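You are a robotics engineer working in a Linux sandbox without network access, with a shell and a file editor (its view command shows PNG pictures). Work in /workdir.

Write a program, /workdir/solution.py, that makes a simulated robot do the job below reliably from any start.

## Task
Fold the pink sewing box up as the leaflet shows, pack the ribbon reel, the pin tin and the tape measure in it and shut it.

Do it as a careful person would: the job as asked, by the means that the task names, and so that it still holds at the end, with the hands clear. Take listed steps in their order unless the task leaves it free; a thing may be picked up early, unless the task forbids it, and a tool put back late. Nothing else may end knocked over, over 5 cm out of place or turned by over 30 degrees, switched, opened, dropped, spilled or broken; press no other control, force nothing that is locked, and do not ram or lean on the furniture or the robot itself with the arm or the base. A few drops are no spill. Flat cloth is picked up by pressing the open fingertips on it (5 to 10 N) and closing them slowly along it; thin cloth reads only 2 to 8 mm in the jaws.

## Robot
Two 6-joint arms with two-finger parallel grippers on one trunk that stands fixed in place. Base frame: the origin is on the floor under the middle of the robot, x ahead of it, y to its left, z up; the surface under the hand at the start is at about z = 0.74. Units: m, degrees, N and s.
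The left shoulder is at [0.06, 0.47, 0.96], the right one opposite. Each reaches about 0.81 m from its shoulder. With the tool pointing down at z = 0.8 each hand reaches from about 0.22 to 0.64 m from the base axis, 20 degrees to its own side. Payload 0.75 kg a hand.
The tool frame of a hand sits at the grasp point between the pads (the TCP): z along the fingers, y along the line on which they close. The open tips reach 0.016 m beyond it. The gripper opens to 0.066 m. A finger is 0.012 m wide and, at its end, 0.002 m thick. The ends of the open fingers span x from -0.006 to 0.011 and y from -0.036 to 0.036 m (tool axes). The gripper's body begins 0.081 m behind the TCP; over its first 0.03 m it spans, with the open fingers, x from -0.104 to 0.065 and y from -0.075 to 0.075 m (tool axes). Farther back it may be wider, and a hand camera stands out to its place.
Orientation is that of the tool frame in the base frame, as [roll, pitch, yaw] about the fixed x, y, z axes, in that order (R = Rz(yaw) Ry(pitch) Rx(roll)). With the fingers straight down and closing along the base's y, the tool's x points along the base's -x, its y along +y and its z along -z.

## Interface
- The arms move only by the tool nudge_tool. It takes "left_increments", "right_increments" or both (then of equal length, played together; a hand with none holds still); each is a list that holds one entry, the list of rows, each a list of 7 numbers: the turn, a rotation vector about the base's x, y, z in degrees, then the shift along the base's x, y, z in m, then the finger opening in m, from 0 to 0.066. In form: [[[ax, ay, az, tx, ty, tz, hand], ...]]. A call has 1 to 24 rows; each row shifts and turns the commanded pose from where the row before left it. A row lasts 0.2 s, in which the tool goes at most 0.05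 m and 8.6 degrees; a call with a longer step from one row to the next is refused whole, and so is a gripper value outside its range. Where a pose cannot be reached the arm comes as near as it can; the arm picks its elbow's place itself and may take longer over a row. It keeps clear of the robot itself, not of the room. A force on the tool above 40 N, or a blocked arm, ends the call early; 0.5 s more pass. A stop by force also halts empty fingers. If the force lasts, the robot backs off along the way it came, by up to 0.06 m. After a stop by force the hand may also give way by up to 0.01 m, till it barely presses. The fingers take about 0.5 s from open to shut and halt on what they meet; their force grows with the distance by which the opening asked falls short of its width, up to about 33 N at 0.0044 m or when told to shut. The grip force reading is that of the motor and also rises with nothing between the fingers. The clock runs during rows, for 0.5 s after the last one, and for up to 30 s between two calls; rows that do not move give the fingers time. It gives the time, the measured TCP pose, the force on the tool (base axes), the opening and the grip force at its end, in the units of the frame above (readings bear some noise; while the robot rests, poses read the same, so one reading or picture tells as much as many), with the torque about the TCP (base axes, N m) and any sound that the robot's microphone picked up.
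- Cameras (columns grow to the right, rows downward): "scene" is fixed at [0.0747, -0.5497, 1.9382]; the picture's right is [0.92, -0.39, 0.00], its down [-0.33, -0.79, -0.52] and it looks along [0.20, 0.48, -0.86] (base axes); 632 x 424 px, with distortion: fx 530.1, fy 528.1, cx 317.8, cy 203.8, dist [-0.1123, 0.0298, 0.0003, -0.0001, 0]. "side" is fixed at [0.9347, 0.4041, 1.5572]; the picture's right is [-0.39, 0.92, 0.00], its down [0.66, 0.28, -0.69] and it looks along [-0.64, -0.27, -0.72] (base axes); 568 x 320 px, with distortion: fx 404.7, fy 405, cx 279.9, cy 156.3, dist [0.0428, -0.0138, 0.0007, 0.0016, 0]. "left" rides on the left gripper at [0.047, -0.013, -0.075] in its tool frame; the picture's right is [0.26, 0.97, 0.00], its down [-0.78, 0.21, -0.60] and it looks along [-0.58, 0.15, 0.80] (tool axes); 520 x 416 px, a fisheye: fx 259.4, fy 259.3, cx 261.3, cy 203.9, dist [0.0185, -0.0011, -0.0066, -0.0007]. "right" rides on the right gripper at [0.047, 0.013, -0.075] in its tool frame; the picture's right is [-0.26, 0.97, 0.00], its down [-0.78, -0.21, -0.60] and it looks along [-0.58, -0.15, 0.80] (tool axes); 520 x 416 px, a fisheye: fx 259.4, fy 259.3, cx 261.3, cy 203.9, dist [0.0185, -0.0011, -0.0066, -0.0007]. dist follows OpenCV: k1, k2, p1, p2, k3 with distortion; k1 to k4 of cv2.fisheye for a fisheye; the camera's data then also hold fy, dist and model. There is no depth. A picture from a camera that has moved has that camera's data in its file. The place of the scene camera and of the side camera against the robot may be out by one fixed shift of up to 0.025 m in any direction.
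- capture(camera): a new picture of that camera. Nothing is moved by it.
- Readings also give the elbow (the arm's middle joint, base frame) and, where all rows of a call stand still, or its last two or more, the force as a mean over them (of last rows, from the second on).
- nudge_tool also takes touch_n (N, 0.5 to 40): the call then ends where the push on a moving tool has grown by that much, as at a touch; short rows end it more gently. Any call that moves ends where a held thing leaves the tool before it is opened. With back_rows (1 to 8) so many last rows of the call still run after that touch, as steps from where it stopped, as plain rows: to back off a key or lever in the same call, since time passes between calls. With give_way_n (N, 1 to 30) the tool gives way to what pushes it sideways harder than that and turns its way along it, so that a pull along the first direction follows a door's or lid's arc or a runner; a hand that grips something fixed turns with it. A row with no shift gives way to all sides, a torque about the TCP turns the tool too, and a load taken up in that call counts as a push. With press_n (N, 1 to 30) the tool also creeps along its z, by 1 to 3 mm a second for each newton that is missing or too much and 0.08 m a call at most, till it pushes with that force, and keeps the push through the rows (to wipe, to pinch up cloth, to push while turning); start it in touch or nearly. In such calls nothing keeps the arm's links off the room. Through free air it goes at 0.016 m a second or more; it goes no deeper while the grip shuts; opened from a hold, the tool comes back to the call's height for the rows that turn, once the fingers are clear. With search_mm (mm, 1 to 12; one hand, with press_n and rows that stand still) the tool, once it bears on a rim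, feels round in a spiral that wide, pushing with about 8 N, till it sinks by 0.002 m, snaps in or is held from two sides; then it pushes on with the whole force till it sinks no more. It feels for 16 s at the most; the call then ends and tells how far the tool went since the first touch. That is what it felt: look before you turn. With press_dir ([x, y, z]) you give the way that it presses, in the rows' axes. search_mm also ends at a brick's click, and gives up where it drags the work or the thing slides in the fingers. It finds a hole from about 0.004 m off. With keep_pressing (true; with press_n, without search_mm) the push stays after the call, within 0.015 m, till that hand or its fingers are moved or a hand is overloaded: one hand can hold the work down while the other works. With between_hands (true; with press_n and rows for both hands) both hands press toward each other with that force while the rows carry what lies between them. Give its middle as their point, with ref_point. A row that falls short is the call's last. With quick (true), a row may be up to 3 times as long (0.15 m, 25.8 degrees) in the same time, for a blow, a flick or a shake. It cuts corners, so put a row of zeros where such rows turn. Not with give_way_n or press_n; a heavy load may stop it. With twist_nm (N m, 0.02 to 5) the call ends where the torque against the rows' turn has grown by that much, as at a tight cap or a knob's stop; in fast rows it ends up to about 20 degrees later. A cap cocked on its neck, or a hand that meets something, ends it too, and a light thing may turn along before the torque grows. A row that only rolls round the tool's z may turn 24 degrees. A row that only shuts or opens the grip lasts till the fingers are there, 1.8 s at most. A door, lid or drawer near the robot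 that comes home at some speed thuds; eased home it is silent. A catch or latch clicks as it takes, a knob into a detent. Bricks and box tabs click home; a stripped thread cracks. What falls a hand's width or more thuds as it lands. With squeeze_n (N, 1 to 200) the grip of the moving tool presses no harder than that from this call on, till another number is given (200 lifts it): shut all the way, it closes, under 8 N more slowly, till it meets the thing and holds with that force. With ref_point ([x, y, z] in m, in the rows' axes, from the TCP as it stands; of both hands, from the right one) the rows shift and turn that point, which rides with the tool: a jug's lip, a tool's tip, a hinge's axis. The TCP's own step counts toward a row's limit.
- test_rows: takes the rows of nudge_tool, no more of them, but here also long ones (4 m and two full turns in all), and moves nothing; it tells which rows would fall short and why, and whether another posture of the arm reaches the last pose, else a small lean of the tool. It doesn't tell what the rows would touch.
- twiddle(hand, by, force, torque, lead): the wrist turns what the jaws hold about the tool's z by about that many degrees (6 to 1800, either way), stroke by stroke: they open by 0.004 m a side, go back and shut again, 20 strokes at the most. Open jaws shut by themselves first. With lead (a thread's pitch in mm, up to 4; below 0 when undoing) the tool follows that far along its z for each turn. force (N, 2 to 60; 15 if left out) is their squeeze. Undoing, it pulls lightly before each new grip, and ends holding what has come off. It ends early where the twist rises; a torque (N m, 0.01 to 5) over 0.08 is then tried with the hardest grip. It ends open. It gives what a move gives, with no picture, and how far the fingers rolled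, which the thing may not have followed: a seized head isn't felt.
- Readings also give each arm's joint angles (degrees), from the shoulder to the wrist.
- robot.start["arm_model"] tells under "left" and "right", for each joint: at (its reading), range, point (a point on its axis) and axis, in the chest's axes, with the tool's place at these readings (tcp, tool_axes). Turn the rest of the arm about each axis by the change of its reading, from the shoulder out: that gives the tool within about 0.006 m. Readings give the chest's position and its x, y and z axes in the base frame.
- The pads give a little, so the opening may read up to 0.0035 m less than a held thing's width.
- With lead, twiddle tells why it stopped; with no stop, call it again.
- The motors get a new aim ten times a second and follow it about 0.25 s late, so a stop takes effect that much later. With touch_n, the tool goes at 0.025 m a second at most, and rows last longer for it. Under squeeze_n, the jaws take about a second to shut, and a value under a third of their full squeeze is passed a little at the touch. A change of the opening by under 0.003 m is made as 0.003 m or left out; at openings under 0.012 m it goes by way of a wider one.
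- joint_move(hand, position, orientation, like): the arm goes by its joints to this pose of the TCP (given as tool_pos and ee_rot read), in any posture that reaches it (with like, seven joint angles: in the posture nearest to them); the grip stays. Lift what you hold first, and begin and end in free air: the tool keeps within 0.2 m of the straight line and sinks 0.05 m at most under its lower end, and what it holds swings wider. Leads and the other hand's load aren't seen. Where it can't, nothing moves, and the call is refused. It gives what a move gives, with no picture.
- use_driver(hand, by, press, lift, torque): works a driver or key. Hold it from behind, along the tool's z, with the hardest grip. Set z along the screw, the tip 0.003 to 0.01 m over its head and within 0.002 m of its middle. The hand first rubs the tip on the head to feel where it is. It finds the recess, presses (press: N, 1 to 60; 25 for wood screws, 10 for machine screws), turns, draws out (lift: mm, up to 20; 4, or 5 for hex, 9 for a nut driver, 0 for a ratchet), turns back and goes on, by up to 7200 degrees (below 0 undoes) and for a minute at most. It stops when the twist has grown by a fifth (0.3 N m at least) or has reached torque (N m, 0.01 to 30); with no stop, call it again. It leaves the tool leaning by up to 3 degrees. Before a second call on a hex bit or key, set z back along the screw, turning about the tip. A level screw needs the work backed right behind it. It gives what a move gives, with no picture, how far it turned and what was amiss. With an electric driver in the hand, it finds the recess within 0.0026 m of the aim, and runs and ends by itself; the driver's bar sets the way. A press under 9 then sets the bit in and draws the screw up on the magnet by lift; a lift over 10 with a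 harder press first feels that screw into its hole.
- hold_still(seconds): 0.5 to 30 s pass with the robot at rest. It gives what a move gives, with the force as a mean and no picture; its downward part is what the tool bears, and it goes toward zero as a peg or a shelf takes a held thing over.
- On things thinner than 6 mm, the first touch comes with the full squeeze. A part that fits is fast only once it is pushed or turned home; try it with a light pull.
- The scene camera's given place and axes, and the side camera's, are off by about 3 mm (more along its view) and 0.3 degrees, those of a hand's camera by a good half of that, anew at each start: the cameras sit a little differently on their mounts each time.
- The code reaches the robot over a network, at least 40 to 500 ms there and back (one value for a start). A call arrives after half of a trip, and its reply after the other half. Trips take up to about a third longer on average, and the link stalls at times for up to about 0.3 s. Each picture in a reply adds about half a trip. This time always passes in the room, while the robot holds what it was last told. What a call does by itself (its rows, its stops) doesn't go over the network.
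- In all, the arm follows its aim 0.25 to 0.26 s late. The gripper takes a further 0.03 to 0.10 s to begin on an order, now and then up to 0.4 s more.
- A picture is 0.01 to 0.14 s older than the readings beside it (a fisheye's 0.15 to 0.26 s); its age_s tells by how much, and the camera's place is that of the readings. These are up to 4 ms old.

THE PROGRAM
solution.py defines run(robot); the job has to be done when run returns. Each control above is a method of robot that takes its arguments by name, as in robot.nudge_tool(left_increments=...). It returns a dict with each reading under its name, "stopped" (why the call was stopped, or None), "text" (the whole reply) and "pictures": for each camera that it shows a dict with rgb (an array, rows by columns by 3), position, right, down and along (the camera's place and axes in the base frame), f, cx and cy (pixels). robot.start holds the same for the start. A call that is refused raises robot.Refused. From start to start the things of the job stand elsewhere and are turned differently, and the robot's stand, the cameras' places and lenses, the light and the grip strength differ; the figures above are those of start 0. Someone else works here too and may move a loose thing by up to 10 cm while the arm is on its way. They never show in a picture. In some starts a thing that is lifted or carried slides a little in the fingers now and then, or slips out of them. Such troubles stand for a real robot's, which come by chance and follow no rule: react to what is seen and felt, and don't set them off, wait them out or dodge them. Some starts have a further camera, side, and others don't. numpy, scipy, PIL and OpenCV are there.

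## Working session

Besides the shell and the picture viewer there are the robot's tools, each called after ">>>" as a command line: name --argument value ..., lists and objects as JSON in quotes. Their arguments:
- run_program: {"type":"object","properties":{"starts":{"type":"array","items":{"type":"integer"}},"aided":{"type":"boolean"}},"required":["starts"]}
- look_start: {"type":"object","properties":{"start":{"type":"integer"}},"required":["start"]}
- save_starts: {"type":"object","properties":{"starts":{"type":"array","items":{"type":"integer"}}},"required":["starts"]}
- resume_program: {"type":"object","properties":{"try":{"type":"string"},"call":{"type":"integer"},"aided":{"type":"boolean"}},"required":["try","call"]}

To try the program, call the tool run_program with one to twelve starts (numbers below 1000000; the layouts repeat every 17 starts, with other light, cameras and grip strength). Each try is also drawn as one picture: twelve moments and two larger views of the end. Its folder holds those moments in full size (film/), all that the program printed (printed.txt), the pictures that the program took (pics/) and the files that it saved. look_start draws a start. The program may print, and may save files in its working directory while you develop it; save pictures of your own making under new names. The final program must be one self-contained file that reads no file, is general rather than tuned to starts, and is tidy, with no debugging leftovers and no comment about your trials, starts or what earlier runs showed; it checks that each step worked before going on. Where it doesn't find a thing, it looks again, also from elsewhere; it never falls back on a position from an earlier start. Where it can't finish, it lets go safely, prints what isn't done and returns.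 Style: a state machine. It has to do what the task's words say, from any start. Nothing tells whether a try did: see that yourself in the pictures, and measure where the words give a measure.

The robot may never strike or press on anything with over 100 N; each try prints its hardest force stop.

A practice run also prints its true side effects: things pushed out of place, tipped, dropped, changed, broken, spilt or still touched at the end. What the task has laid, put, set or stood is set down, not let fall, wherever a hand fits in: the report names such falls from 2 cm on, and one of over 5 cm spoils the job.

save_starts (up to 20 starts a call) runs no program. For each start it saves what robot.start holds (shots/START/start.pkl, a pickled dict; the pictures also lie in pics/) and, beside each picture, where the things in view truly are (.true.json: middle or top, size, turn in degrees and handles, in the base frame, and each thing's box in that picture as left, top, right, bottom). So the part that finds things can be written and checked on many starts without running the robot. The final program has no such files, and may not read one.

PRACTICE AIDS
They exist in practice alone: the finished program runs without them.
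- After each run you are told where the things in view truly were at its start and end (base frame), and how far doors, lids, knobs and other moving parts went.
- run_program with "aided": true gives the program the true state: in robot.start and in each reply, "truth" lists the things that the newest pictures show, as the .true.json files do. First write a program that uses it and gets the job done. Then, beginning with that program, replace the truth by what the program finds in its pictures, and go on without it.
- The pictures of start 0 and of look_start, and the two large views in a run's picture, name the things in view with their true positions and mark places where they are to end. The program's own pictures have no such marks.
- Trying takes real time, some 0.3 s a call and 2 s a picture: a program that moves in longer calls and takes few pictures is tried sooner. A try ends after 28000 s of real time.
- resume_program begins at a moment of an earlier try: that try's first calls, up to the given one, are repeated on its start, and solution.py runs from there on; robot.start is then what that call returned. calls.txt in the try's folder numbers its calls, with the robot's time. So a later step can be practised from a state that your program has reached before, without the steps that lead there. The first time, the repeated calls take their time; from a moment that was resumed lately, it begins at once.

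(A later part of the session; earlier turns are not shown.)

>>> run_program --starts '[3,5,7,9,14,16]' --aided true

```text
start 3: the program ran to its end; ended at 270 s after 169 calls; force stops 2, the hardest at 40 N; side effects: sewing box is still touched; sewing box left side is still touched; picture: runs/040_start3/film.png
truly, at the start (base frame, m): pink sewing box middle [0.462, 0.097, 0.741], turned 13.0 degrees; ribbon reel middle [0.493, -0.229, 0.753], turned -60.0 degrees; pink sewing box inside top [0.461, 0.099, 0.743], turned 13.0 degrees; pin tin middle [0.428, -0.283, 0.753], turned -46.0 degrees; tape measure middle [0.365, -0.339, 0.753], turned -40.0 degrees; notions tray middle [0.428, -0.283, 0.744], turned -50.0 degrees; pink sewing box left side middle [0.348, 0.071, 0.741], turned to 0.0 degrees (shut 90.0, open 0.0); pink sewing box left front ear middle [0.375, -0.048, 0.741], turned to -0.0 degrees (shut 90.0, open 0.0); pink sewing box inner wall middle [0.501, -0.075, 0.741], turned to 0.0 degrees (shut 90.0, open 0.0); pink sewing box left back ear middle [0.322, 0.189, 0.741], turned to 0.0 degrees (shut 90.0, open 0.0); pink sewing box wall top middle [0.495, -0.048, 0.741], turned to -0.0 degrees (shut 90.0, open 0.0); pink sewing box front wall middle [0.488, -0.021, 0.741], turned to -0.0 degrees (shut 90.0, open 0.0); pink sewing box back wall middle [0.435, 0.215, 0.741], turned to -0.0 degrees (shut 90.0, open 0.0); pink sewing box left lid wing middle [0.305, 0.308, 0.741], turned to 0.0 degrees (shut 90.0, open 0.0); pink sewing box right front ear middle [0.602, 0.003, 0.741], turned to -0.0 degrees (shut 90.0, open 0.0); pink sewing box right side middle [0.575, 0.123, 0.741], turned to 0.0 degrees (shut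 90.0, open 0.0)
truly, at the end (base frame, m): pink sewing box middle [0.433, 0.131, 0.741], turned 15.0 degrees; ribbon reel middle [0.493, -0.229, 0.753], turned -60.0 degrees; pink sewing box inside top [0.432, 0.133, 0.743], turned 15.0 degrees; pin tin middle [0.428, -0.283, 0.753], turned -46.0 degrees; tape measure middle [0.365, -0.339, 0.753], turned -40.0 degrees; pink sewing box left side middle [0.358, 0.111, 0.762], turned to 124.2 degrees (shut 90.0, open 0.0); pink sewing box back wall middle [0.401, 0.248, 0.741], turned to 0.0 degrees (shut 90.0, open 0.0); pink sewing box left back ear middle [0.326, 0.227, 0.762], turned to 0.6 degrees (shut 90.0, open 0.0); pink sewing box right side middle [0.523, 0.155, 0.766], turned to 85.2 degrees (shut 90.0, open 0.0); pink sewing box left front ear middle [0.39, -0.008, 0.762], turned to 0.0 degrees (shut 90.0, open 0.0); pink sewing box front wall middle [0.464, 0.014, 0.742], turned to 0.0 degrees (shut 90.0, open 0.0); pink sewing box right back ear middle [0.495, 0.273, 0.766], turned to -8.7 degrees (shut 90.0, open 0.0); pink sewing box wall top middle [0.472, -0.013, 0.742], turned to -0.0 degrees (shut 90.0, open 0.0); pink sewing box inner wall middle [0.479, -0.039, 0.742], turned to 0.0 degrees (shut 90.0, open 0.0); pink sewing box right front ear middle [0.559, 0.039, 0.766], turned to -8.7 degrees (shut 90.0, open 0.0); pink sewing box lid middle [0.37, 0.36, 0.742], turned to -0.0 degrees (shut 90.0, open 0.0)
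truly, parts that move: pink sewing box left side turns from 90 (shut) to 0 (open) degrees: 0 at the start, 0 to 124.2 on the way, 124.2 at the end; pink sewing box left front ear turns from 90 (shut) to 0 (open) degrees: -0 at the start, -0.1 to -0 on the way, 0 at the end; pink sewing box inner wall turns from 90 (shut) to 0 (open) degrees: 0 at the start, 0 to 0 on the way, 0 at the end; pink sewing box left back ear turns from 90 (shut) to 0 (open) degrees: 0 at the start, -0.1 to 0.6 on the way, 0.6 at the end; pink sewing box wall top turns from 90 (shut) to 0 (open) degrees: -0 at the start, -0 to -0 on the way, -0 at the end; pink sewing box front wall turns from 90 (shut) to 0 (open) degrees: -0 at the start, -0 to 4.1 on the way, 0 at the end; pink sewing box back wall turns from 90 (shut) to 0 (open) degrees: -0 at the start, -0 to 8.9 on the way, 0 at the end; pink sewing box left lid wing turns from 90 (shut) to 0 (open) degrees: 0 at the start, 0 to 2 on the way, 1.4 at the end
side: stopped in row 3 (right hand): the force on the tool passed its limit at 40 N (the readings are from after the stop); the commanded pose is now the measured one
side: stopped in row 3 (right hand): the force on the tool passed its limit at 40 N (the readings are from after the stop); the commanded pose is now the measured one

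start 5: the program ran to its end; ended at 763 s after 445 calls; force stops 2, the hardest at 40 N; side effects: sewing box is still touched; sewing box front is still touched; sewing box inner is still touched; picture: runs/040_start5/film.png
truly, at the start (base frame, m): pink sewing box middle [0.355, 0.1, 0.741], turned 15.0 degrees; ribbon reel middle [0.288, -0.29, 0.753], turned 64.0 degrees; pink sewing box inside top [0.354, 0.101, 0.743], turned 15.0 degrees; pin tin middle [0.37, -0.313, 0.753], turned 78.0 degrees; tape measure middle [0.452, -0.334, 0.753], turned 84.0 degrees; pink sewing box left front ear middle [0.275, -0.049, 0.741], turned to -0.0 degrees (shut 90.0, open 0.0); pink sewing box left side middle [0.243, 0.069, 0.741], turned to 0.0 degrees (shut 90.0, open 0.0); pink sewing box front wall middle [0.386, -0.017, 0.741], turned to -0.0 degrees (shut 90.0, open 0.0); pink sewing box wall top middle [0.394, -0.044, 0.741], turned to -0.0 degrees (shut 90.0, open 0.0); pink sewing box inner wall middle [0.401, -0.071, 0.741], turned to 0.0 degrees (shut 90.0, open 0.0); pink sewing box left back ear middle [0.211, 0.186, 0.741], turned to 0.0 degrees (shut 90.0, open 0.0); pink sewing box right front ear middle [0.499, 0.012, 0.741], turned to -0.0 degrees (shut 90.0, open 0.0); pink sewing box right side middle [0.467, 0.13, 0.741], turned to 0.0 degrees (shut 90.0, open 0.0); pink sewing box back wall middle [0.323, 0.217, 0.741], turned to -0.0 degrees (shut 90.0, open 0.0); notions tray middle [0.37, -0.313, 0.744], turned 74.0 degrees; pink sewing box right back ear middle [0.435, 0.247, 0.741], turned to 0.0 degrees (shut 90.0, open 0.0)
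truly, at the end (base frame, m): pink sewing box middle [0.395, 0.05, 0.741], turned 21.0 degrees; ribbon reel middle [0.288, -0.29, 0.753], turned 64.0 degrees; pink sewing box inside top [0.395, 0.052, 0.743], turned 21.0 degrees; pin tin middle [0.37, -0.313, 0.753], turned 78.0 degrees; tape measure middle [0.452, -0.334, 0.753], turned 84.0 degrees; pink sewing box inner wall middle [0.428, -0.034, 0.77], turned to 119.3 degrees (shut 90.0, open 0.0); pink sewing box front wall middle [0.43, -0.04, 0.766], turned to 90.5 degrees (shut 90.0, open 0.0); pink sewing box wall top middle [0.429, -0.036, 0.792], turned to 60.2 degrees (shut 90.0, open 0.0); pink sewing box left front ear middle [0.371, -0.059, 0.766], turned to 90.0 degrees (shut 90.0, open 0.0); pink sewing box back wall middle [0.352, 0.163, 0.741], turned to 0.0 degrees (shut 90.0, open 0.0); pink sewing box left back ear middle [0.303, 0.112, 0.766], turned to 93.6 degrees (shut 90.0, open 0.0); pink sewing box right back ear middle [0.42, 0.17, 0.767], turned to 70.2 degrees (shut 90.0, open 0.0); pink sewing box right front ear middle [0.488, -0.014, 0.767], turned to 90.0 degrees (shut 90.0, open 0.0); pink sewing box right side middle [0.481, 0.084, 0.766], turned to 88.5 degrees (shut 90.0, open 0.0); pink sewing box left side middle [0.31, 0.017, 0.766], turned to 89.9 degrees (shut 90.0, open 0.0); pink sewing box lid middle [0.31, 0.272, 0.742], turned to -0.0 degrees (shut 90.0, open 0.0)
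truly, parts that move: pink sewing box left front ear turns from 90 (shut) to 0 (open) degrees: -0 at the start, -44.9 to 142.9 on the way, 90 at the end; pink sewing box left side turns from 90 (shut) to 0 (open) degrees: 0 at the start, 0 to 150.7 on the way, 89.9 at the end; pink sewing box front wall turns from 90 (shut) to 0 (open) degrees: -0 at the start, -0 to 90.6 on the way, 90.5 at the end; pink sewing box wall top turns from 90 (shut) to 0 (open) degrees: -0 at the start, -0 to 60.5 on the way, 60.2 at the end; pink sewing box inner wall turns from 90 (shut) to 0 (open) degrees: 0 at the start, 0 to 123.3 on the way, 119.3 at the end; pink sewing box left back ear turns from 90 (shut) to 0 (open) degrees: 0 at the start, -44.9 to 160.3 on the way, 93.6 at the end; pink sewing box right front ear turns from 90 (shut) to 0 (open) degrees: -0 at the start, -21.5 to 141 on the way, 90 at the end; pink sewing box right side turns from 90 (shut) to 0 (open) degrees: 0 at the start, 0 to 143.9 on the way, 88.5 at the end
wrap: stopped in row 2 (right hand): the force on the tool passed its limit at 40 N (the readings are from after the stop); the commanded pose is now the measured one
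wrap: stopped in row 12 (right hand): the force on the tool passed its limit at 40 N (the readings are from after the stop); the commanded pose is now the measured one

start 7: the program ran to its end; ended at 750 s after 413 calls; force stops 2, the hardest at 40 N; side effects: sewing box is still touched; sewing box inner is still touched; picture: runs/040_start7/film.png
truly, at the start (base frame, m): pink sewing box middle [0.439, 0.14, 0.741], turned 25.0 degrees; ribbon reel middle [0.44, -0.366, 0.753], turned 130.0 degrees; pink sewing box inside top [0.438, 0.142, 0.743], turned 25.0 degrees; pin tin middle [0.495, -0.3, 0.753], turned 144.0 degrees; tape measure middle [0.547, -0.234, 0.753], turned 150.0 degrees; pink sewing box left front ear middle [0.386, -0.02, 0.741], turned to -0.0 degrees (shut 90.0, open 0.0); pink sewing box left side middle [0.334, 0.091, 0.741], turned to 0.0 degrees (shut 90.0, open 0.0); pink sewing box front wall middle [0.491, 0.03, 0.741], turned to -0.0 degrees (shut 90.0, open 0.0); pink sewing box wall top middle [0.503, 0.005, 0.741], turned to -0.0 degrees (shut 90.0, open 0.0); notions tray middle [0.495, -0.3, 0.744], turned 140.0 degrees; pink sewing box inner wall middle [0.514, -0.02, 0.741], turned to 0.0 degrees (shut 90.0, open 0.0); pink sewing box left back ear middle [0.283, 0.2, 0.741], turned to 0.0 degrees (shut 90.0, open 0.0); pink sewing box back wall middle [0.388, 0.25, 0.741], turned to -0.0 degrees (shut 90.0, open 0.0); pink sewing box right front ear middle [0.596, 0.079, 0.741], turned to -0.0 degrees (shut 90.0, open 0.0); pink sewing box right side middle [0.544, 0.19, 0.741], turned to 0.0 degrees (shut 90.0, open 0.0); pink sewing box right back ear middle [0.493, 0.299, 0.741], turned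 to 0.0 degrees (shut 90.0, open 0.0)
truly, at the end (base frame, m): pink sewing box middle [0.402, 0.05, 0.741], turned 19.0 degrees; ribbon reel middle [0.44, -0.366, 0.753], turned 130.0 degrees; pink sewing box inside top [0.401, 0.052, 0.743], turned 19.0 degrees; pin tin middle [0.495, -0.3, 0.753], turned 144.0 degrees; tape measure middle [0.547, -0.234, 0.753], turned 150.0 degrees; pink sewing box front wall middle [0.433, -0.041, 0.766], turned to 90.2 degrees (shut 90.0, open 0.0); pink sewing box inner wall middle [0.43, -0.034, 0.77], turned to 117.9 degrees (shut 90.0, open 0.0); pink sewing box wall top middle [0.432, -0.038, 0.792], turned to 57.2 degrees (shut 90.0, open 0.0); pink sewing box back wall middle [0.363, 0.165, 0.741], turned to 0.0 degrees (shut 90.0, open 0.0); pink sewing box left front ear middle [0.372, -0.058, 0.767], turned to 89.8 degrees (shut 90.0, open 0.0); pink sewing box left back ear middle [0.31, 0.119, 0.767], turned to 87.9 degrees (shut 90.0, open 0.0); pink sewing box right back ear middle [0.433, 0.161, 0.767], turned to 87.2 degrees (shut 90.0, open 0.0); pink sewing box left side middle [0.314, 0.021, 0.766], turned to 87.9 degrees (shut 90.0, open 0.0); pink sewing box right side middle [0.489, 0.08, 0.766], turned to 87.9 degrees (shut 90.0, open 0.0); pink sewing box lid middle [0.325, 0.275, 0.742], turned to -0.0 degrees (shut 90.0, open 0.0); pink sewing box left lid wing middle [0.224, 0.244, 0.742], turned to 1.2 degrees (shut 90.0, open 0.0)
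truly, parts that move: pink sewing box left front ear turns from 90 (shut) to 0 (open) degrees: -0 at the start, -11.7 to 142.5 on the way, 89.8 at the end; pink sewing box left side turns from 90 (shut) to 0 (open) degrees: 0 at the start, 0 to 140.2 on the way, 87.9 at the end; pink sewing box front wall turns from 90 (shut) to 0 (open) degrees: -0 at the start, -0 to 90.6 on the way, 90.2 at the end; pink sewing box wall top turns from 90 (shut) to 0 (open) degrees: -0 at the start, -0 to 60.6 on the way, 57.2 at the end; pink sewing box inner wall turns from 90 (shut) to 0 (open) degrees: 0 at the start, 0 to 123.2 on the way, 117.9 at the end; pink sewing box left back ear turns from 90 (shut) to 0 (open) degrees: 0 at the start, -11.7 to 151.3 on the way, 87.9 at the end; pink sewing box back wall turns from 90 (shut) to 0 (open) degrees: -0 at the start, -2.1 to 9.1 on the way, 0 at the end; pink sewing box right front ear turns from 90 (shut) to 0 (open) degrees: -0 at the start, -15.8 to 140.4 on the way, 82.6 at the end
wrap: stopped in row 2 (right hand): the force on the tool passed its limit at 40 N (the readings are from after the stop); the commanded pose is now the measured one
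wrap: stopped in row 2 (right hand): the force on the tool passed its limit at 40 N (the readings are from after the stop); the commanded pose is now the measured one

start 9: the program ran to its end; ended at 723 s after 448 calls; force stops 1, the hardest at 40 N; side effects: sewing box is still touched; sewing box front is still touched; sewing box inner is still touched; picture: runs/040_start9/film.png
truly, at the start (base frame, m): pink sewing box middle [0.355, 0.049, 0.741], turned -3.0 degrees; ribbon reel middle [0.357, -0.297, 0.753], turned 52.0 degrees; pink sewing box inside top [0.355, 0.051, 0.743], turned -3.0 degrees; pin tin middle [0.432, -0.336, 0.753], turned 66.0 degrees; tape measure middle [0.508, -0.373, 0.753], turned 72.0 degrees; notions tray middle [0.432, -0.336, 0.744], turned 62.0 degrees; pink sewing box left side middle [0.239, 0.055, 0.741], turned to 0.0 degrees (shut 90.0, open 0.0); pink sewing box left front ear middle [0.232, -0.067, 0.741], turned to -0.0 degrees (shut 90.0, open 0.0); pink sewing box front wall middle [0.348, -0.072, 0.741], turned to -0.0 degrees (shut 90.0, open 0.0); pink sewing box wall top middle [0.347, -0.1, 0.741], turned to -0.0 degrees (shut 90.0, open 0.0); pink sewing box inner wall middle [0.346, -0.127, 0.741], turned to 0.0 degrees (shut 90.0, open 0.0); pink sewing box left back ear middle [0.245, 0.176, 0.741], turned to 0.0 degrees (shut 90.0, open 0.0); pink sewing box back wall middle [0.361, 0.17, 0.741], turned to -0.0 degrees (shut 90.0, open 0.0); pink sewing box right side middle [0.471, 0.043, 0.741], turned to 0.0 degrees (shut 90.0, open 0.0); pink sewing box right front ear middle [0.464, -0.079, 0.741], turned to -0.0 degrees (shut 90.0, open 0.0); pink sewing box right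 back ear middle [0.476, 0.164, 0.741], turned to 0.0 degrees (shut 90.0, open 0.0)
truly, at the end (base frame, m): pink sewing box middle [0.389, 0.045, 0.743], turned 12.0 degrees; ribbon reel middle [0.357, -0.297, 0.753], turned 52.0 degrees; pink sewing box inside top [0.388, 0.047, 0.744], turned 12.0 degrees; pin tin middle [0.432, -0.336, 0.753], turned 66.0 degrees; tape measure middle [0.508, -0.373, 0.753], turned 72.0 degrees; pink sewing box front wall middle [0.41, -0.049, 0.768], turned to 89.6 degrees (shut 90.0, open 0.0); pink sewing box inner wall middle [0.407, -0.036, 0.777], turned to 130.8 degrees (shut 90.0, open 0.0); pink sewing box wall top middle [0.409, -0.048, 0.796], turned to 22.2 degrees (shut 90.0, open 0.0); pink sewing box back wall middle [0.363, 0.163, 0.741], turned to 0.6 degrees (shut 90.0, open 0.0); pink sewing box left front ear middle [0.348, -0.06, 0.769], turned to 89.6 degrees (shut 90.0, open 0.0); pink sewing box right front ear middle [0.47, -0.033, 0.768], turned to 89.6 degrees (shut 90.0, open 0.0); pink sewing box left back ear middle [0.306, 0.121, 0.766], turned to 92.3 degrees (shut 90.0, open 0.0); pink sewing box right back ear middle [0.431, 0.151, 0.766], turned to 87.8 degrees (shut 90.0, open 0.0); pink sewing box left side middle [0.299, 0.025, 0.767], turned to 89.2 degrees (shut 90.0, open 0.0); pink sewing box right side middle [0.478, 0.065, 0.767], turned to 89.3 degrees (shut 90.0, open 0.0); pink sewing box lid middle [0.338, 0.277, 0.742], turned to -0.0 degrees (shut 90.0, open 0.0)
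truly, parts that move: pink sewing box left side turns from 90 (shut) to 0 (open) degrees: 0 at the start, 0 to 138.9 on the way, 89.2 at the end; pink sewing box left front ear turns from 90 (shut) to 0 (open) degrees: -0 at the start, -9.1 to 148.5 on the way, 89.6 at the end; pink sewing box front wall turns from 90 (shut) to 0 (open) degrees: -0 at the start, -0 to 90.6 on the way, 89.6 at the end; pink sewing box wall top turns from 90 (shut) to 0 (open) degrees: -0 at the start, -0 to 45.6 on the way, 22.2 at the end; pink sewing box inner wall turns from 90 (shut) to 0 (open) degrees: 0 at the start, 0 to 134.1 on the way, 130.8 at the end; pink sewing box left back ear turns from 90 (shut) to 0 (open) degrees: 0 at the start, -9 to 157.2 on the way, 92.3 at the end; pink sewing box back wall turns from 90 (shut) to 0 (open) degrees: -0 at the start, -0.1 to 8.5 on the way, 0.6 at the end; pink sewing box right side turns from 90 (shut) to 0 (open) degrees: 0 at the start, 0 to 155.4 on the way, 89.3 at the end
wrap: stopped in row 2 (left hand): the force on the tool passed its limit at 40 N (the readings are from after the stop); the commanded pose is now the measured one
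wrap: the inner wall did not come home

start 14: the program ran to its end; ended at 633 s after 342 calls; force stops 1, the hardest at 40 N; side effects: sewing box is still touched; sewing box inner is still touched; picture: runs/040_start14/film.png
truly, at the start (base frame, m): pink sewing box middle [0.478, 0.197, 0.741], turned -1.0 degrees; ribbon reel middle [0.31, -0.194, 0.753], turned 94.0 degrees; pink sewing box inside top [0.478, 0.198, 0.743], turned -1.0 degrees; pin tin middle [0.393, -0.173, 0.753], turned 108.0 degrees; tape measure middle [0.474, -0.15, 0.753], turned 114.0 degrees; notions tray middle [0.393, -0.173, 0.744], turned 104.0 degrees; pink sewing box left front ear middle [0.359, 0.077, 0.741], turned to -0.0 degrees (shut 90.0, open 0.0); pink sewing box left side middle [0.362, 0.199, 0.741], turned to 0.0 degrees (shut 90.0, open 0.0); pink sewing box wall top middle [0.474, 0.047, 0.741], turned to -0.0 degrees (shut 90.0, open 0.0); pink sewing box front wall middle [0.475, 0.075, 0.741], turned to -0.0 degrees (shut 90.0, open 0.0); pink sewing box inner wall middle [0.474, 0.02, 0.741], turned to 0.0 degrees (shut 90.0, open 0.0); pink sewing box left back ear middle [0.364, 0.32, 0.741], turned to 0.0 degrees (shut 90.0, open 0.0); pink sewing box right front ear middle [0.591, 0.072, 0.741], turned to -0.0 degrees (shut 90.0, open 0.0)
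truly, at the end (base frame, m): pink sewing box middle [0.403, 0.067, 0.741], turned 15.0 degrees; ribbon reel middle [0.31, -0.194, 0.753], turned 94.0 degrees; pink sewing box inside top [0.403, 0.068, 0.743], turned 15.0 degrees; pin tin middle [0.393, -0.173, 0.753], turned 108.0 degrees; tape measure middle [0.474, -0.15, 0.753], turned 114.0 degrees; pink sewing box front wall middle [0.428, -0.026, 0.766], turned to 90.3 degrees (shut 90.0, open 0.0); pink sewing box inner wall middle [0.426, -0.019, 0.77], turned to 119.1 degrees (shut 90.0, open 0.0); pink sewing box wall top middle [0.428, -0.023, 0.792], turned to 56.8 degrees (shut 90.0, open 0.0); pink sewing box back wall middle [0.371, 0.184, 0.742], turned to 0.0 degrees (shut 90.0, open 0.0); pink sewing box left front ear middle [0.367, -0.04, 0.767], turned to 89.8 degrees (shut 90.0, open 0.0); pink sewing box right front ear middle [0.488, -0.007, 0.767], turned to 89.8 degrees (shut 90.0, open 0.0); pink sewing box left back ear middle [0.316, 0.141, 0.767], turned to 87.2 degrees (shut 90.0, open 0.0); pink sewing box right back ear middle [0.441, 0.175, 0.767], turned to 87.8 degrees (shut 90.0, open 0.0); pink sewing box left side middle [0.314, 0.042, 0.766], turned to 87.8 degrees (shut 90.0, open 0.0); pink sewing box right side middle [0.492, 0.091, 0.766], turned to 87.9 degrees (shut 90.0, open 0.0); notions tray middle [0.393, -0.173, 0.744], turned 104.0 degrees
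truly, parts that move: pink sewing box left front ear turns from 90 (shut) to 0 (open) degrees: -0 at the start, -7.9 to 146.4 on the way, 89.8 at the end; pink sewing box left side turns from 90 (shut) to 0 (open) degrees: 0 at the start, 0 to 138.3 on the way, 87.8 at the end; pink sewing box wall top turns from 90 (shut) to 0 (open) degrees: -0 at the start, -0 to 60.4 on the way, 56.8 at the end; pink sewing box front wall turns from 90 (shut) to 0 (open) degrees: -0 at the start, -0.2 to 90.7 on the way, 90.3 at the end; pink sewing box inner wall turns from 90 (shut) to 0 (open) degrees: 0 at the start, 0 to 122.8 on the way, 119.1 at the end; pink sewing box left back ear turns from 90 (shut) to 0 (open) degrees: 0 at the start, -7.9 to 149.4 on the way, 87.2 at the end; pink sewing box right front ear turns from 90 (shut) to 0 (open) degrees: -0 at the start, -23.4 to 136.7 on the way, 89.8 at the end; pink sewing box left lid wing turns from 90 (shut) to 0 (open) degrees: 0 at the start, 0 to 2.1 on the way, 1.3 at the end
wrap: the inner wall did not turn over
wrap: stopped in row 2 (right hand): the force on the tool passed its limit at 40 N (the readings are from after the stop); the commanded pose is now the measured one

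start 16: the program ran to its end; ended at 657 s after 399 calls; force stops 1, the hardest at 40 N; side effects: notions tray was pushed out of place; sewing box is still touched; sewing box inner is still touched; picture: runs/040_start16/film.png
truly, at the start (base frame, m): pink sewing box middle [0.5, 0.267, 0.741], turned -9.0 degrees; ribbon reel middle [0.505, -0.165, 0.753], turned -133.0 degrees; pink sewing box inside top [0.5, 0.268, 0.743], turned -9.0 degrees; pin tin middle [0.434, -0.118, 0.753], turned -119.0 degrees; tape measure middle [0.362, -0.074, 0.753], turned -113.0 degrees; notions tray middle [0.434, -0.118, 0.744], turned -123.0 degrees; pink sewing box left side middle [0.385, 0.284, 0.741], turned to 0.0 degrees (shut 90.0, open 0.0); pink sewing box back wall middle [0.518, 0.387, 0.741], turned to -0.0 degrees (shut 90.0, open 0.0); pink sewing box left back ear middle [0.403, 0.403, 0.741], turned to 0.0 degrees (shut 90.0, open 0.0); pink sewing box front wall middle [0.482, 0.147, 0.741], turned to -0.0 degrees (shut 90.0, open 0.0); pink sewing box left front ear middle [0.367, 0.163, 0.741], turned to -0.0 degrees (shut 90.0, open 0.0); pink sewing box right side middle [0.615, 0.249, 0.741], turned to 0.0 degrees (shut 90.0, open 0.0); pink sewing box wall top middle [0.478, 0.119, 0.741], turned to -0.0 degrees (shut 90.0, open 0.0); pink sewing box right back ear middle [0.633, 0.369, 0.741], turned to 0.0 degrees (shut 90.0, open 0.0); pink sewing box inner wall middle [0.474, 0.092, 0.741], turned to 0.0 degrees (shut 90.0, open 0.0); pink sewing box right front ear middle [0.597, 0.128, 0.741], turned to -0.0 degrees (shut 90.0, open 0.0)
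truly, at the end (base frame, m): pink sewing box middle [0.42, 0.062, 0.741], turned 13.0 degrees; ribbon reel middle [0.508, -0.291, 0.753], turned -134.0 degrees; pink sewing box inside top [0.42, 0.064, 0.743], turned 13.0 degrees; pin tin middle [0.437, -0.244, 0.753], turned -120.0 degrees; tape measure middle [0.366, -0.199, 0.753], turned -114.0 degrees; pink sewing box front wall middle [0.443, -0.032, 0.766], turned to 90.3 degrees (shut 90.0, open 0.0); pink sewing box inner wall middle [0.441, -0.024, 0.77], turned to 118.2 degrees (shut 90.0, open 0.0); pink sewing box wall top middle [0.442, -0.029, 0.792], turned to 57.5 degrees (shut 90.0, open 0.0); pink sewing box back wall middle [0.392, 0.18, 0.741], turned to 0.0 degrees (shut 90.0, open 0.0); pink sewing box left front ear middle [0.38, -0.043, 0.767], turned to 89.8 degrees (shut 90.0, open 0.0); pink sewing box left back ear middle [0.336, 0.137, 0.767], turned to 91.8 degrees (shut 90.0, open 0.0); pink sewing box right back ear middle [0.462, 0.166, 0.767], turned to 92.8 degrees (shut 90.0, open 0.0); pink sewing box left side middle [0.33, 0.041, 0.766], turned to 87.9 degrees (shut 90.0, open 0.0); pink sewing box right side middle [0.51, 0.083, 0.766], turned to 88.0 degrees (shut 90.0, open 0.0); pink sewing box lid middle [0.366, 0.293, 0.742], turned to -0.0 degrees (shut 90.0, open 0.0); pink sewing box left lid wing middle [0.262, 0.272, 0.742], turned to 1.3 degrees (shut 90.0, open 0.0)
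truly, parts that move: pink sewing box left side turns from 90 (shut) to 0 (open) degrees: 0 at the start, 0 to 142.7 on the way, 87.9 at the end; pink sewing box back wall turns from 90 (shut) to 0 (open) degrees: -0 at the start, -0.1 to 8.5 on the way, 0 at the end; pink sewing box left back ear turns from 90 (shut) to 0 (open) degrees: 0 at the start, -18.4 to 155.1 on the way, 91.8 at the end; pink sewing box front wall turns from 90 (shut) to 0 (open) degrees: -0 at the start, -0 to 90.6 on the way, 90.3 at the end; pink sewing box left front ear turns from 90 (shut) to 0 (open) degrees: -0 at the start, -18.4 to 148.7 on the way, 89.8 at the end; pink sewing box right side turns from 90 (shut) to 0 (open) degrees: 0 at the start, 0 to 145.8 on the way, 88 at the end; pink sewing box wall top turns from 90 (shut) to 0 (open) degrees: -0 at the start, -0 to 60.5 on the way, 57.5 at the end; pink sewing box right back ear turns from 90 (shut) to 0 (open) degrees: 0 at the start, -26.7 to 156.4 on the way, 92.8 at the end
wrap: the inner wall did not turn over
wrap: stopped in row 2 (right hand): the force on the tool passed its limit at 40 N (the readings are from after the stop); the commanded pose is now the measured one
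```

```bash
cd /workdir; for s in 3 5 7 9 14 16; do echo "#### $s"; grep -E "^==|LOOK|!!" runs/040_start$s/out.txt | awk '/side 1/{p=1} p' | sed 's/share/sh/; s/found [0-9]* cpu [0-9.]*//; s/: the force on the tool.*//' | cut -c1-190; done | head -150
```

```text
#### 3
== call 87 127s side 1 
  LOOK 3 v42 sh 0.89  (423 125 9.7) d(0 1 0.7) s+:86/86 f+:-10/-9 b+:-11/-9 s-:4/8
== call 115 180s side -1 
   !! STOP 131 time_s: 209.2 | left_tool_pos: [0.4166, 0.1872, 0.76] | left_ee_rot: [178.8, 40.6, 122.4] | left_wrist_force: [0.8, 0.0, 0.6] | left_moment: [0.05, 0.01, 0.0] | left_opening: 
   !! FAULT side -1 stopped in row 3 (right hand)
== call 131 209s recover 
  LOOK 4 v49 sh 0.73  (466 131 17.2) d(-1 1 0.2) to:-3/0 s+:86/85 f+:-10/-9 b+:-11/-9 s-:4/62
== call 139 222s slide [422.6 125.   10. ]
  LOOK 5 v56 sh 0.73  (425 126 12.9) d(-0 1 -0.1) to:-3/0 s+:86/85 f+:-10/-9 b+:-11/-9 s-:4/62
== call 153 240s side -1 
   !! STOP 169 time_s: 269.7 | left_tool_pos: [0.4165, 0.1897, 0.7596] | left_ee_rot: [178.1, 40.5, 122.4] | left_wrist_force: [0.0, 2.5, 4.9] | left_mean force: [3.59, 5.36, 24.46] | left_m
   !! FAULT side -1 stopped in row 3 (right hand)
== call 169 270s recover 
== end call 169 270s cpu 10 (433 131 15.0) s+:85 f+:-9 b+:-9 s-:124
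#### 5
== call 114 168s side 1 
  LOOK 5 v58 sh 0.93  (369 125 11.1) d(-1 -4 0.1) s+:85/85 f+:-9/-8 b+:-10/-8 s-:6/8
== call 142 223s side -1 
  LOOK 6 v65 sh 0.92  (374 129 14.1) d(0 -4 0.1) s+:86/85 f+:-9/-8 b+:-11/-8 s-:79/80
== call 167 271s side -1 
  LOOK 7 v72 sh 0.91  (375 129 14.4) d(1 -4 -0.6) s+:86/85 f+:-9/-8 b+:-11/-8 s-:89/90 f-:-3/-22 b-:-21/-22
== call 193 318s slide [366.7 135.    3. ]
  LOOK 8 v79 sh 0.92  (390 134 7.7) d(-0 -3 -0.3) s+:85/85 f+:-10/-8 b+:-10/-8 s-:90/90 f-:-3/-22 b-:-21/-22
== call 205 334s slide [366.7 135.    3. ]
  LOOK 9 v86 sh 0.89  (370 132 5.8) d(0 -4 -0.2) s+:86/85 f+:-9/-8 b+:-10/-8 s-:89/90 f-:-3/-22 b-:-21/-22
== call 217 348s ears back ear 
  LOOK 10 v93 sh 0.91  (384 112 2.9) d(-0 -4 -0.1) s+:82/83 f+:-9/-8 b+:87/87 s-:80/81 f-:-3/-22 b-:86/86
== call 241 402s slide [366.7 135.    3. ]
  LOOK 11 v100 sh 0.89  (367 133 2.3) d(-0 -4 -0.7) s+:83/83 f+:-10/-8 b+:88/87 s-:81/81 f-:-3/-22 b-:86/86
== call 255 419s ears front ear 
  LOOK 12 v107 sh 0.89  (367 133 2.3) d(-0 -3 -0.7) s+:81/81 f+:84/83 b+:87/87 s-:88/88 f-:85/84 b-:85/86
== call 278 468s square 1 
  LOOK 13 v111 sh 0.90  (365 132 2.0) d(-0 -3 -0.0) s+:86/86 f+:82/83 b+:88/87 s-:89/88 f-:85/84 b-:85/86
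== call 290 488s ears back ear 
  LOOK 14 v118 sh 0.92  (365 132 2.1) d(0 -4 0.1) s+:86/86 f+:83/83 b+:88/87 s-:83/83 f-:85/84 b-:96/96
== call 309 524s front 
  LOOK 15 v125 sh 0.87  (364 133 2.2) d(-0 -4 -0.8) fr:47/47 to:13/11 in:0/4 s+:84/84 f+:82/83 b+:88/87 s-:83/83 f-:86/84 b-:95/96
== call 332 568s knee 
  LOOK 16 v129 sh 0.85  (368 122 2.2) d(-0 -4 -0.8) fr:22/27 to:31/15 in:31/42 s+:84/84 f+:82/82 b+:87/87 s-:83/83 f-:85/84 b-:95/95
== call 344 589s slide [389.7  50.   15. ]
  LOOK 17 v136 sh 0.91  (357 62 7.9) d(0 -3 -0.1) fr:24/26 to:29/15 in:29/42 s+:84/84 f+:82/82 b+:88/87 s-:83/83 f-:85/84 b-:95/95
== call 358 609s slide [389.7  50.   15. ]
  LOOK 18 v143 sh 0.91  (386 51 12.3) d(-1 -3 -0.7) fr:26/27 to:29/15 in:29/42 s+:83/84 f+:82/82 b+:88/87 s-:84/83 f-:84/84 b-:95/95
== call 371 625s wrap 
   !! STOP 394 time_s: 671.6 | left_tool_pos: [0.3725, 0.1242, 0.7591] | left_ee_rot: [179.4, 17.1, 146.8] | left_wrist_force: [-0.9, 0.9, 6.5] | left_moment: [0.02, 0.18, 0.01] | left_openi
   !! FAULT wrap stopped in row 2 (right hand)
== call 394 672s recover 
  LOOK 19 v150 sh 0.86  (387 -10 19.6) d(-1 -3 -0.4) fr:47/50 to:62/29 in:38/71 s+:86/86 f+:85/84 b+:72/70 s-:88/88 f-:91/86 b-:95/94
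== call 402 682s slide [389.7  50.   15. ]
  LOOK 20 v157 sh 0.85  (392 44 18.8) d(0 -3 -0.2) fr:46/50 to:61/29 in:39/71 s+:87/86 f+:87/84 b+:70/70 s-:89/88 f-:89/86 b-:94/94
== call 416 703s wrap 
   !! STOP 445 time_s: 763.1 | left_tool_pos: [0.3767, 0.1032, 0.7594] | left_ee_rot: [179.9, 23.1, 147.3] | left_wrist_force: [-1.4, 0.7, 5.8] | left_mean force: [0.94, 1.14, 18.68] | left_
   !! FAULT wrap stopped in row 12 (right hand)
== call 445 763s recover 
== end call 445 763s cpu 28 (395 50 21.0) fr:90 to:60 in:119 s+:88 f+:90 b+:70 s-:90 f-:90 b-:94
#### 7
== call 97 153s side 1 
  LOOK 4 v49 sh 0.98  (410 125 12.6) d(-3 -2 -0.4) s+:85/84 f+:-5/-3 b+:-6/-3 s-:7/8
== call 123 207s side -1 
  LOOK 5 v56 sh 0.97  (431 134 17.8) d(-4 -1 -0.2) s+:84/84 f+:-4/-3 b+:-5/-3 s-:8/10
== call 146 258s slide [395.9 125.   10. ]
  LOOK 6 v63 sh 0.98  (396 122 12.2) d(-4 -2 0.2) s+:84/84 f+:-4/-3 b+:-5/-3 s-:8/10
== call 159 276s side -1 
  LOOK 7 v70 sh 0.98  (400 123 13.5) d(-4 -1 -0.5) s+:84/84 f+:-4/-3 b+:-5/-3 s-:83/83
== call 186 332s slide [385. 135.   3.]
  LOOK 8 v77 sh 0.95  (411 136 8.1) d(-4 -2 0.1) s+:84/84 f+:-4/-3 b+:-5/-3 s-:83/83
== call 199 351s slide [385. 135.   3.]
  LOOK 9 v84 sh 0.95  (388 134 5.6) d(-3 -1 -0.4) s+:84/84 f+:-4/-3 b+:-5/-3 s-:83/83
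== call 211 366s ears back ear 
  LOOK 10 v91 sh 0.95  (388 134 5.6) d(-3 -2 -0.4) s+:82/82 f+:-4/-3 b+:88/88 s-:81/81 b-:87/89
== call 239 426s ears front ear 
  LOOK 11 v98 sh 0.92  (388 134 5.5) d(-3 -1 -0.5) s+:78/77 f+:84/82 b+:88/88 s-:83/83 f-:85/84 b-:87/89
== call 265 481s square 1 
  LOOK 12 v102 sh 0.93  (386 134 5.3) d(-3 -1 0.3) s+:85/85 f+:83/82 b+:85/88 s-:83/83 f-:86/84 b-:87/89
== call 275 500s front 
  LOOK 13 v109 sh 0.92  (387 132 5.3) d(-3 -1 0.3) fr:49/46 to:13/12 in:0/7 s+:83/83 f+:83/82 b+:87/88 s-:82/82 f-:84/84 b-:87/89
== call 299 548s knee 
  LOOK 14 v113 sh 0.92  (390 121 5.1) d(-4 -1 0.1) fr:28/28 to:42/14 in:11/42 s+:83/83 f+:82/82 b+:87/88 s-:82/82 f-:84/83 b-:87/88
== call 311 568s slide [395.  50.  15.]
  LOOK 15 v120 sh 0.86  (381 59 10.9) d(-2 -3 -0.1) fr:26/28 to:45/14 in:14/41 s+:84/83 f+:81/82 b+:86/88 s-:82/82 f-:83/83 b-:86/88
== call 324 588s slide [395.  50.  15.]
  LOOK 16 v127 sh 0.89  (395 51 13.2) d(-3 -2 0.2) fr:26/28 to:44/14 in:13/41 s+:83/83 f+:80/82 b+:87/88 s-:82/82 f-:85/83 b-:87/88
== call 336 604s wrap 
   !! STOP 359 time_s: 659.7 | left_tool_pos: [0.3794, 0.1147, 0.7616] | left_ee_rot: [176.8, 18.3, 136.1] | left_wrist_force: [-1.4, 2.9, 4.5] | left_moment: [-0.18, -0.07, -0.08] | left_op
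   !! FAULT wrap stopped in row 2 (right hand)
== call 359 660s recover 
  LOOK 17 v134 sh 0.80  (382 -33 25.0) d(-4 -0 -0.0) fr:48/51 to:83/33 in:17/72 s+:85/84 f+:89/83 b+:84/87 s-:84/84 f-:85/84 b-:90/88
== call 367 671s slide [395.  50.  15.]
  LOOK 18 v141 sh 0.88  (389 22 16.9) d(-3 -1 -0.1) fr:52/51 to:87/33 in:21/72 s+:84/84 f+:89/83 b+:85/87 s-:83/83 f-:84/83 b-:88/88
== call 380 692s slide [395.  50.  15.]
  LOOK 19 v148 sh 0.89  (395 48 17.4) d(-4 -1 -0.6) fr:48/51 to:84/33 in:19/72 s+:85/84 f+:90/83 b+:84/87 s-:84/83 f-:85/83 b-:86/88
== call 393 709s wrap 
   !! STOP 413 time_s: 749.4 | left_tool_pos: [0.3736, 0.1083, 0.7627] | left_ee_rot: [177.1, 25.1, 150.7] | left_wrist_force: [-1.1, 2.7, 4.4] | left_moment: [-0.16, -0.05, -0.06] | left_op
   !! FAULT wrap stopped in row 2 (right hand)
== call 413 749s recover 
== end call 413 749s cpu 27 (402 50 19.0) fr:90 to:57 in:118 s+:88 f+:83 b+:87 s-:88 f-:90 b-:88
#### 9
== call 98 136s side 1 
  LOOK 4 v49 sh 0.89  (357 116 8.7) d(2 -3 0.7) s+:78/79 b+:-3/-1 s-:5/8
== call 124 185s side 1 
  LOOK 5 v56 sh 0.93  (357 116 9.0) d(3 -3 -0.0) s+:92/92 f+:-27/-28 b+:-29/-28 s-:6/8
== call 152 234s slide [375. 125.  10.]
  LOOK 6 v63 sh 0.93  (373 123 10.3) d(2 -2 0.3) s+:92/91 f+:-28/-28 b+:-30/-28 s-:7/8
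== call 166 250s side -1 
  LOOK 7 v70 sh 0.92  (378 126 12.9) d(2 -2 -0.1) s+:92/91 f+:-29/-28 b+:-30/-28 s-:82/82
== call 190 294s slide [370. 135.   3.]
  LOOK 8 v77 sh 0.88  (392 134 7.6) d(2 -2 0.6) s+:91/91 f+:-29/-28 b+:-31/-28 s-:82/82
== call 203 310s slide [370. 135.   3.]
  LOOK 9 v84 sh 0.90  (371 133 6.1) d(3 -3 0.1) s+:91/91 f+:-28/-28 b+:-30/-28 s-:82/82
== call 216 324s ears back ear 
  LOOK 10 v91 sh 0.94  (366 123 7.4) d(3 -3 0.4) s+:86/86 f+:-28/-28 b+:92/88 s-:82/82 b-:77/77
== call 242 377s ears back ear 
  LOOK 11 v98 sh 0.94  (366 123 7.4) d(2 -3 0.4) s+:86/86 f+:-28/-28 b+:90/88 s-:75/75 b-:93/93
== call 264 414s ears front ear 
  LOOK 12 v105 sh 0.91  (367 122 7.2) d(3 -2 0.2) s+:84/84 f+:81/82 b+:90/88 s-:79/79 f-:88/87 b-:92/93
== call 290 466s square -1 
  LOOK 13 v109 sh 0.92  (366 124 7.4) d(3 -2 0.4) s+:84/84 f+:81/82 b+:89/88 s-:83/83 f-:88/87 b-:92/93
== call 301 484s front 
  LOOK 14 v116 sh 0.90  (365 125 7.3) d(3 -3 0.3) fr:51/46 to:11/12 in:0/6 s+:84/84 f+:81/82 b+:90/88 s-:83/82 f-:88/87 b-:93/93
== call 325 527s knee 
  LOOK 15 v120 sh 0.89  (368 114 7.2) d(3 -2 0.2) fr:24/26 to:58/15 in:-4/41 s+:84/84 f+:79/82 b+:89/88 s-:83/82 f-:87/87 b-:94/93
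== call 337 545s slide [393.  50.  15.]
  LOOK 16 v127 sh 0.86  (377 53 10.8) d(3 -4 -0.2) fr:24/26 to:60/15 in:-4/41 s+:85/84 f+:81/82 b+:87/88 s-:83/82 f-:84/87 b-:91/92
== call 350 562s slide [393.  50.  15.]
  LOOK 17 v134 sh 0.88  (395 53 13.0) d(3 -3 0.0) fr:24/26 to:59/15 in:-4/41 s+:84/84 f+:81/82 b+:89/88 s-:83/82 f-:88/87 b-:92/92
== call 363 576s wrap 
   !! STOP 379 time_s: 604.7 | left_tool_pos: [0.3779, 0.1237, 0.7589] | left_ee_rot: [178.4, 17.3, 140.6] | left_wrist_force: [-3.6, 3.4, 4.1] | left_moment: [-0.11, -0.14, 0.0] | left_open
   !! STOP 398 time_s: 640.4 | left_tool_pos: [0.3814, 0.1244, 0.7591] | left_ee_rot: [177.3, 17.5, 141.7] | left_wrist_force: [-1.6, 4.0, 3.9] | left_moment: [-0.34, -0.1, -0.11] | left_ope
   !! FAULT wrap stopped in row 2 (left hand)
== call 398 640s recover 
  LOOK 18 v141 sh 0.82  (394 69 12.2) d(2 -0 0.2) fr:46/52 to:64/33 in:-4/73 ba:4/-0 li:-5/0 s+:89/89 f+:89/86 b+:89/88 s-:83/83 f-:90/87 b-:93/92
== call 406 651s slide [393.  50.  15.]
  LOOK 19 v148 sh 0.83  (392 48 12.4) d(2 0 0.4) fr:47/52 to:65/33 in:-4/73 ba:4/-0 li:-4?-0 s+:89/89 f+:91/86 b+:87/88 s-:83/82 f-:92/87 b-:92/92
== call 420 668s wrap 
   !! FAULT wrap the inner wall did not come home [1401, 1421]
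== call 448 723s recover 
== end call 448 723s cpu 28 (389 45 12.0) fr:90 to:22 in:131 s+:89 f+:90 b+:88 s-:89 f-:90 b-:92
#### 14
== call 86 141s side 1 
  LOOK 3 v42 sh 0.92  (451 137 8.4) d(7 -9 -0.6) s+:86/86 f+:-11/-9 b+:-11/-9 s-:9/8
== call 116 202s side -1 
  LOOK 4 v49 sh 0.91  (454 139 9.5) d(7 -9 -0.5) s+:85/86 f+:-11/-9 b+:-12/-9 s-:83/82
== call 139 249s slide [396.1 140.    3. ]
  LOOK 5 v56 sh 0.89  (400 138 2.2) d(6 -8 -0.8) s+:85/86 f+:-11/-9 b+:-11/-9 s-:82/82
== call 151 266s ears back ear 
  LOOK 6 v63 sh 0.92  (399 137 2.4) d(6 -8 -0.6) s+:82/83 f+:-11/-9 b+:88/88 s-:82/81 b-:88/88
== call 177 323s ears front ear 
  LOOK 7 v70 sh 0.88  (398 138 2.7) d(6 -8 -0.3) s+:78/79 f+:82/80 b+:88/88 s-:81/80 f-:89/86 b-:87/88
== call 201 377s square 1 
```

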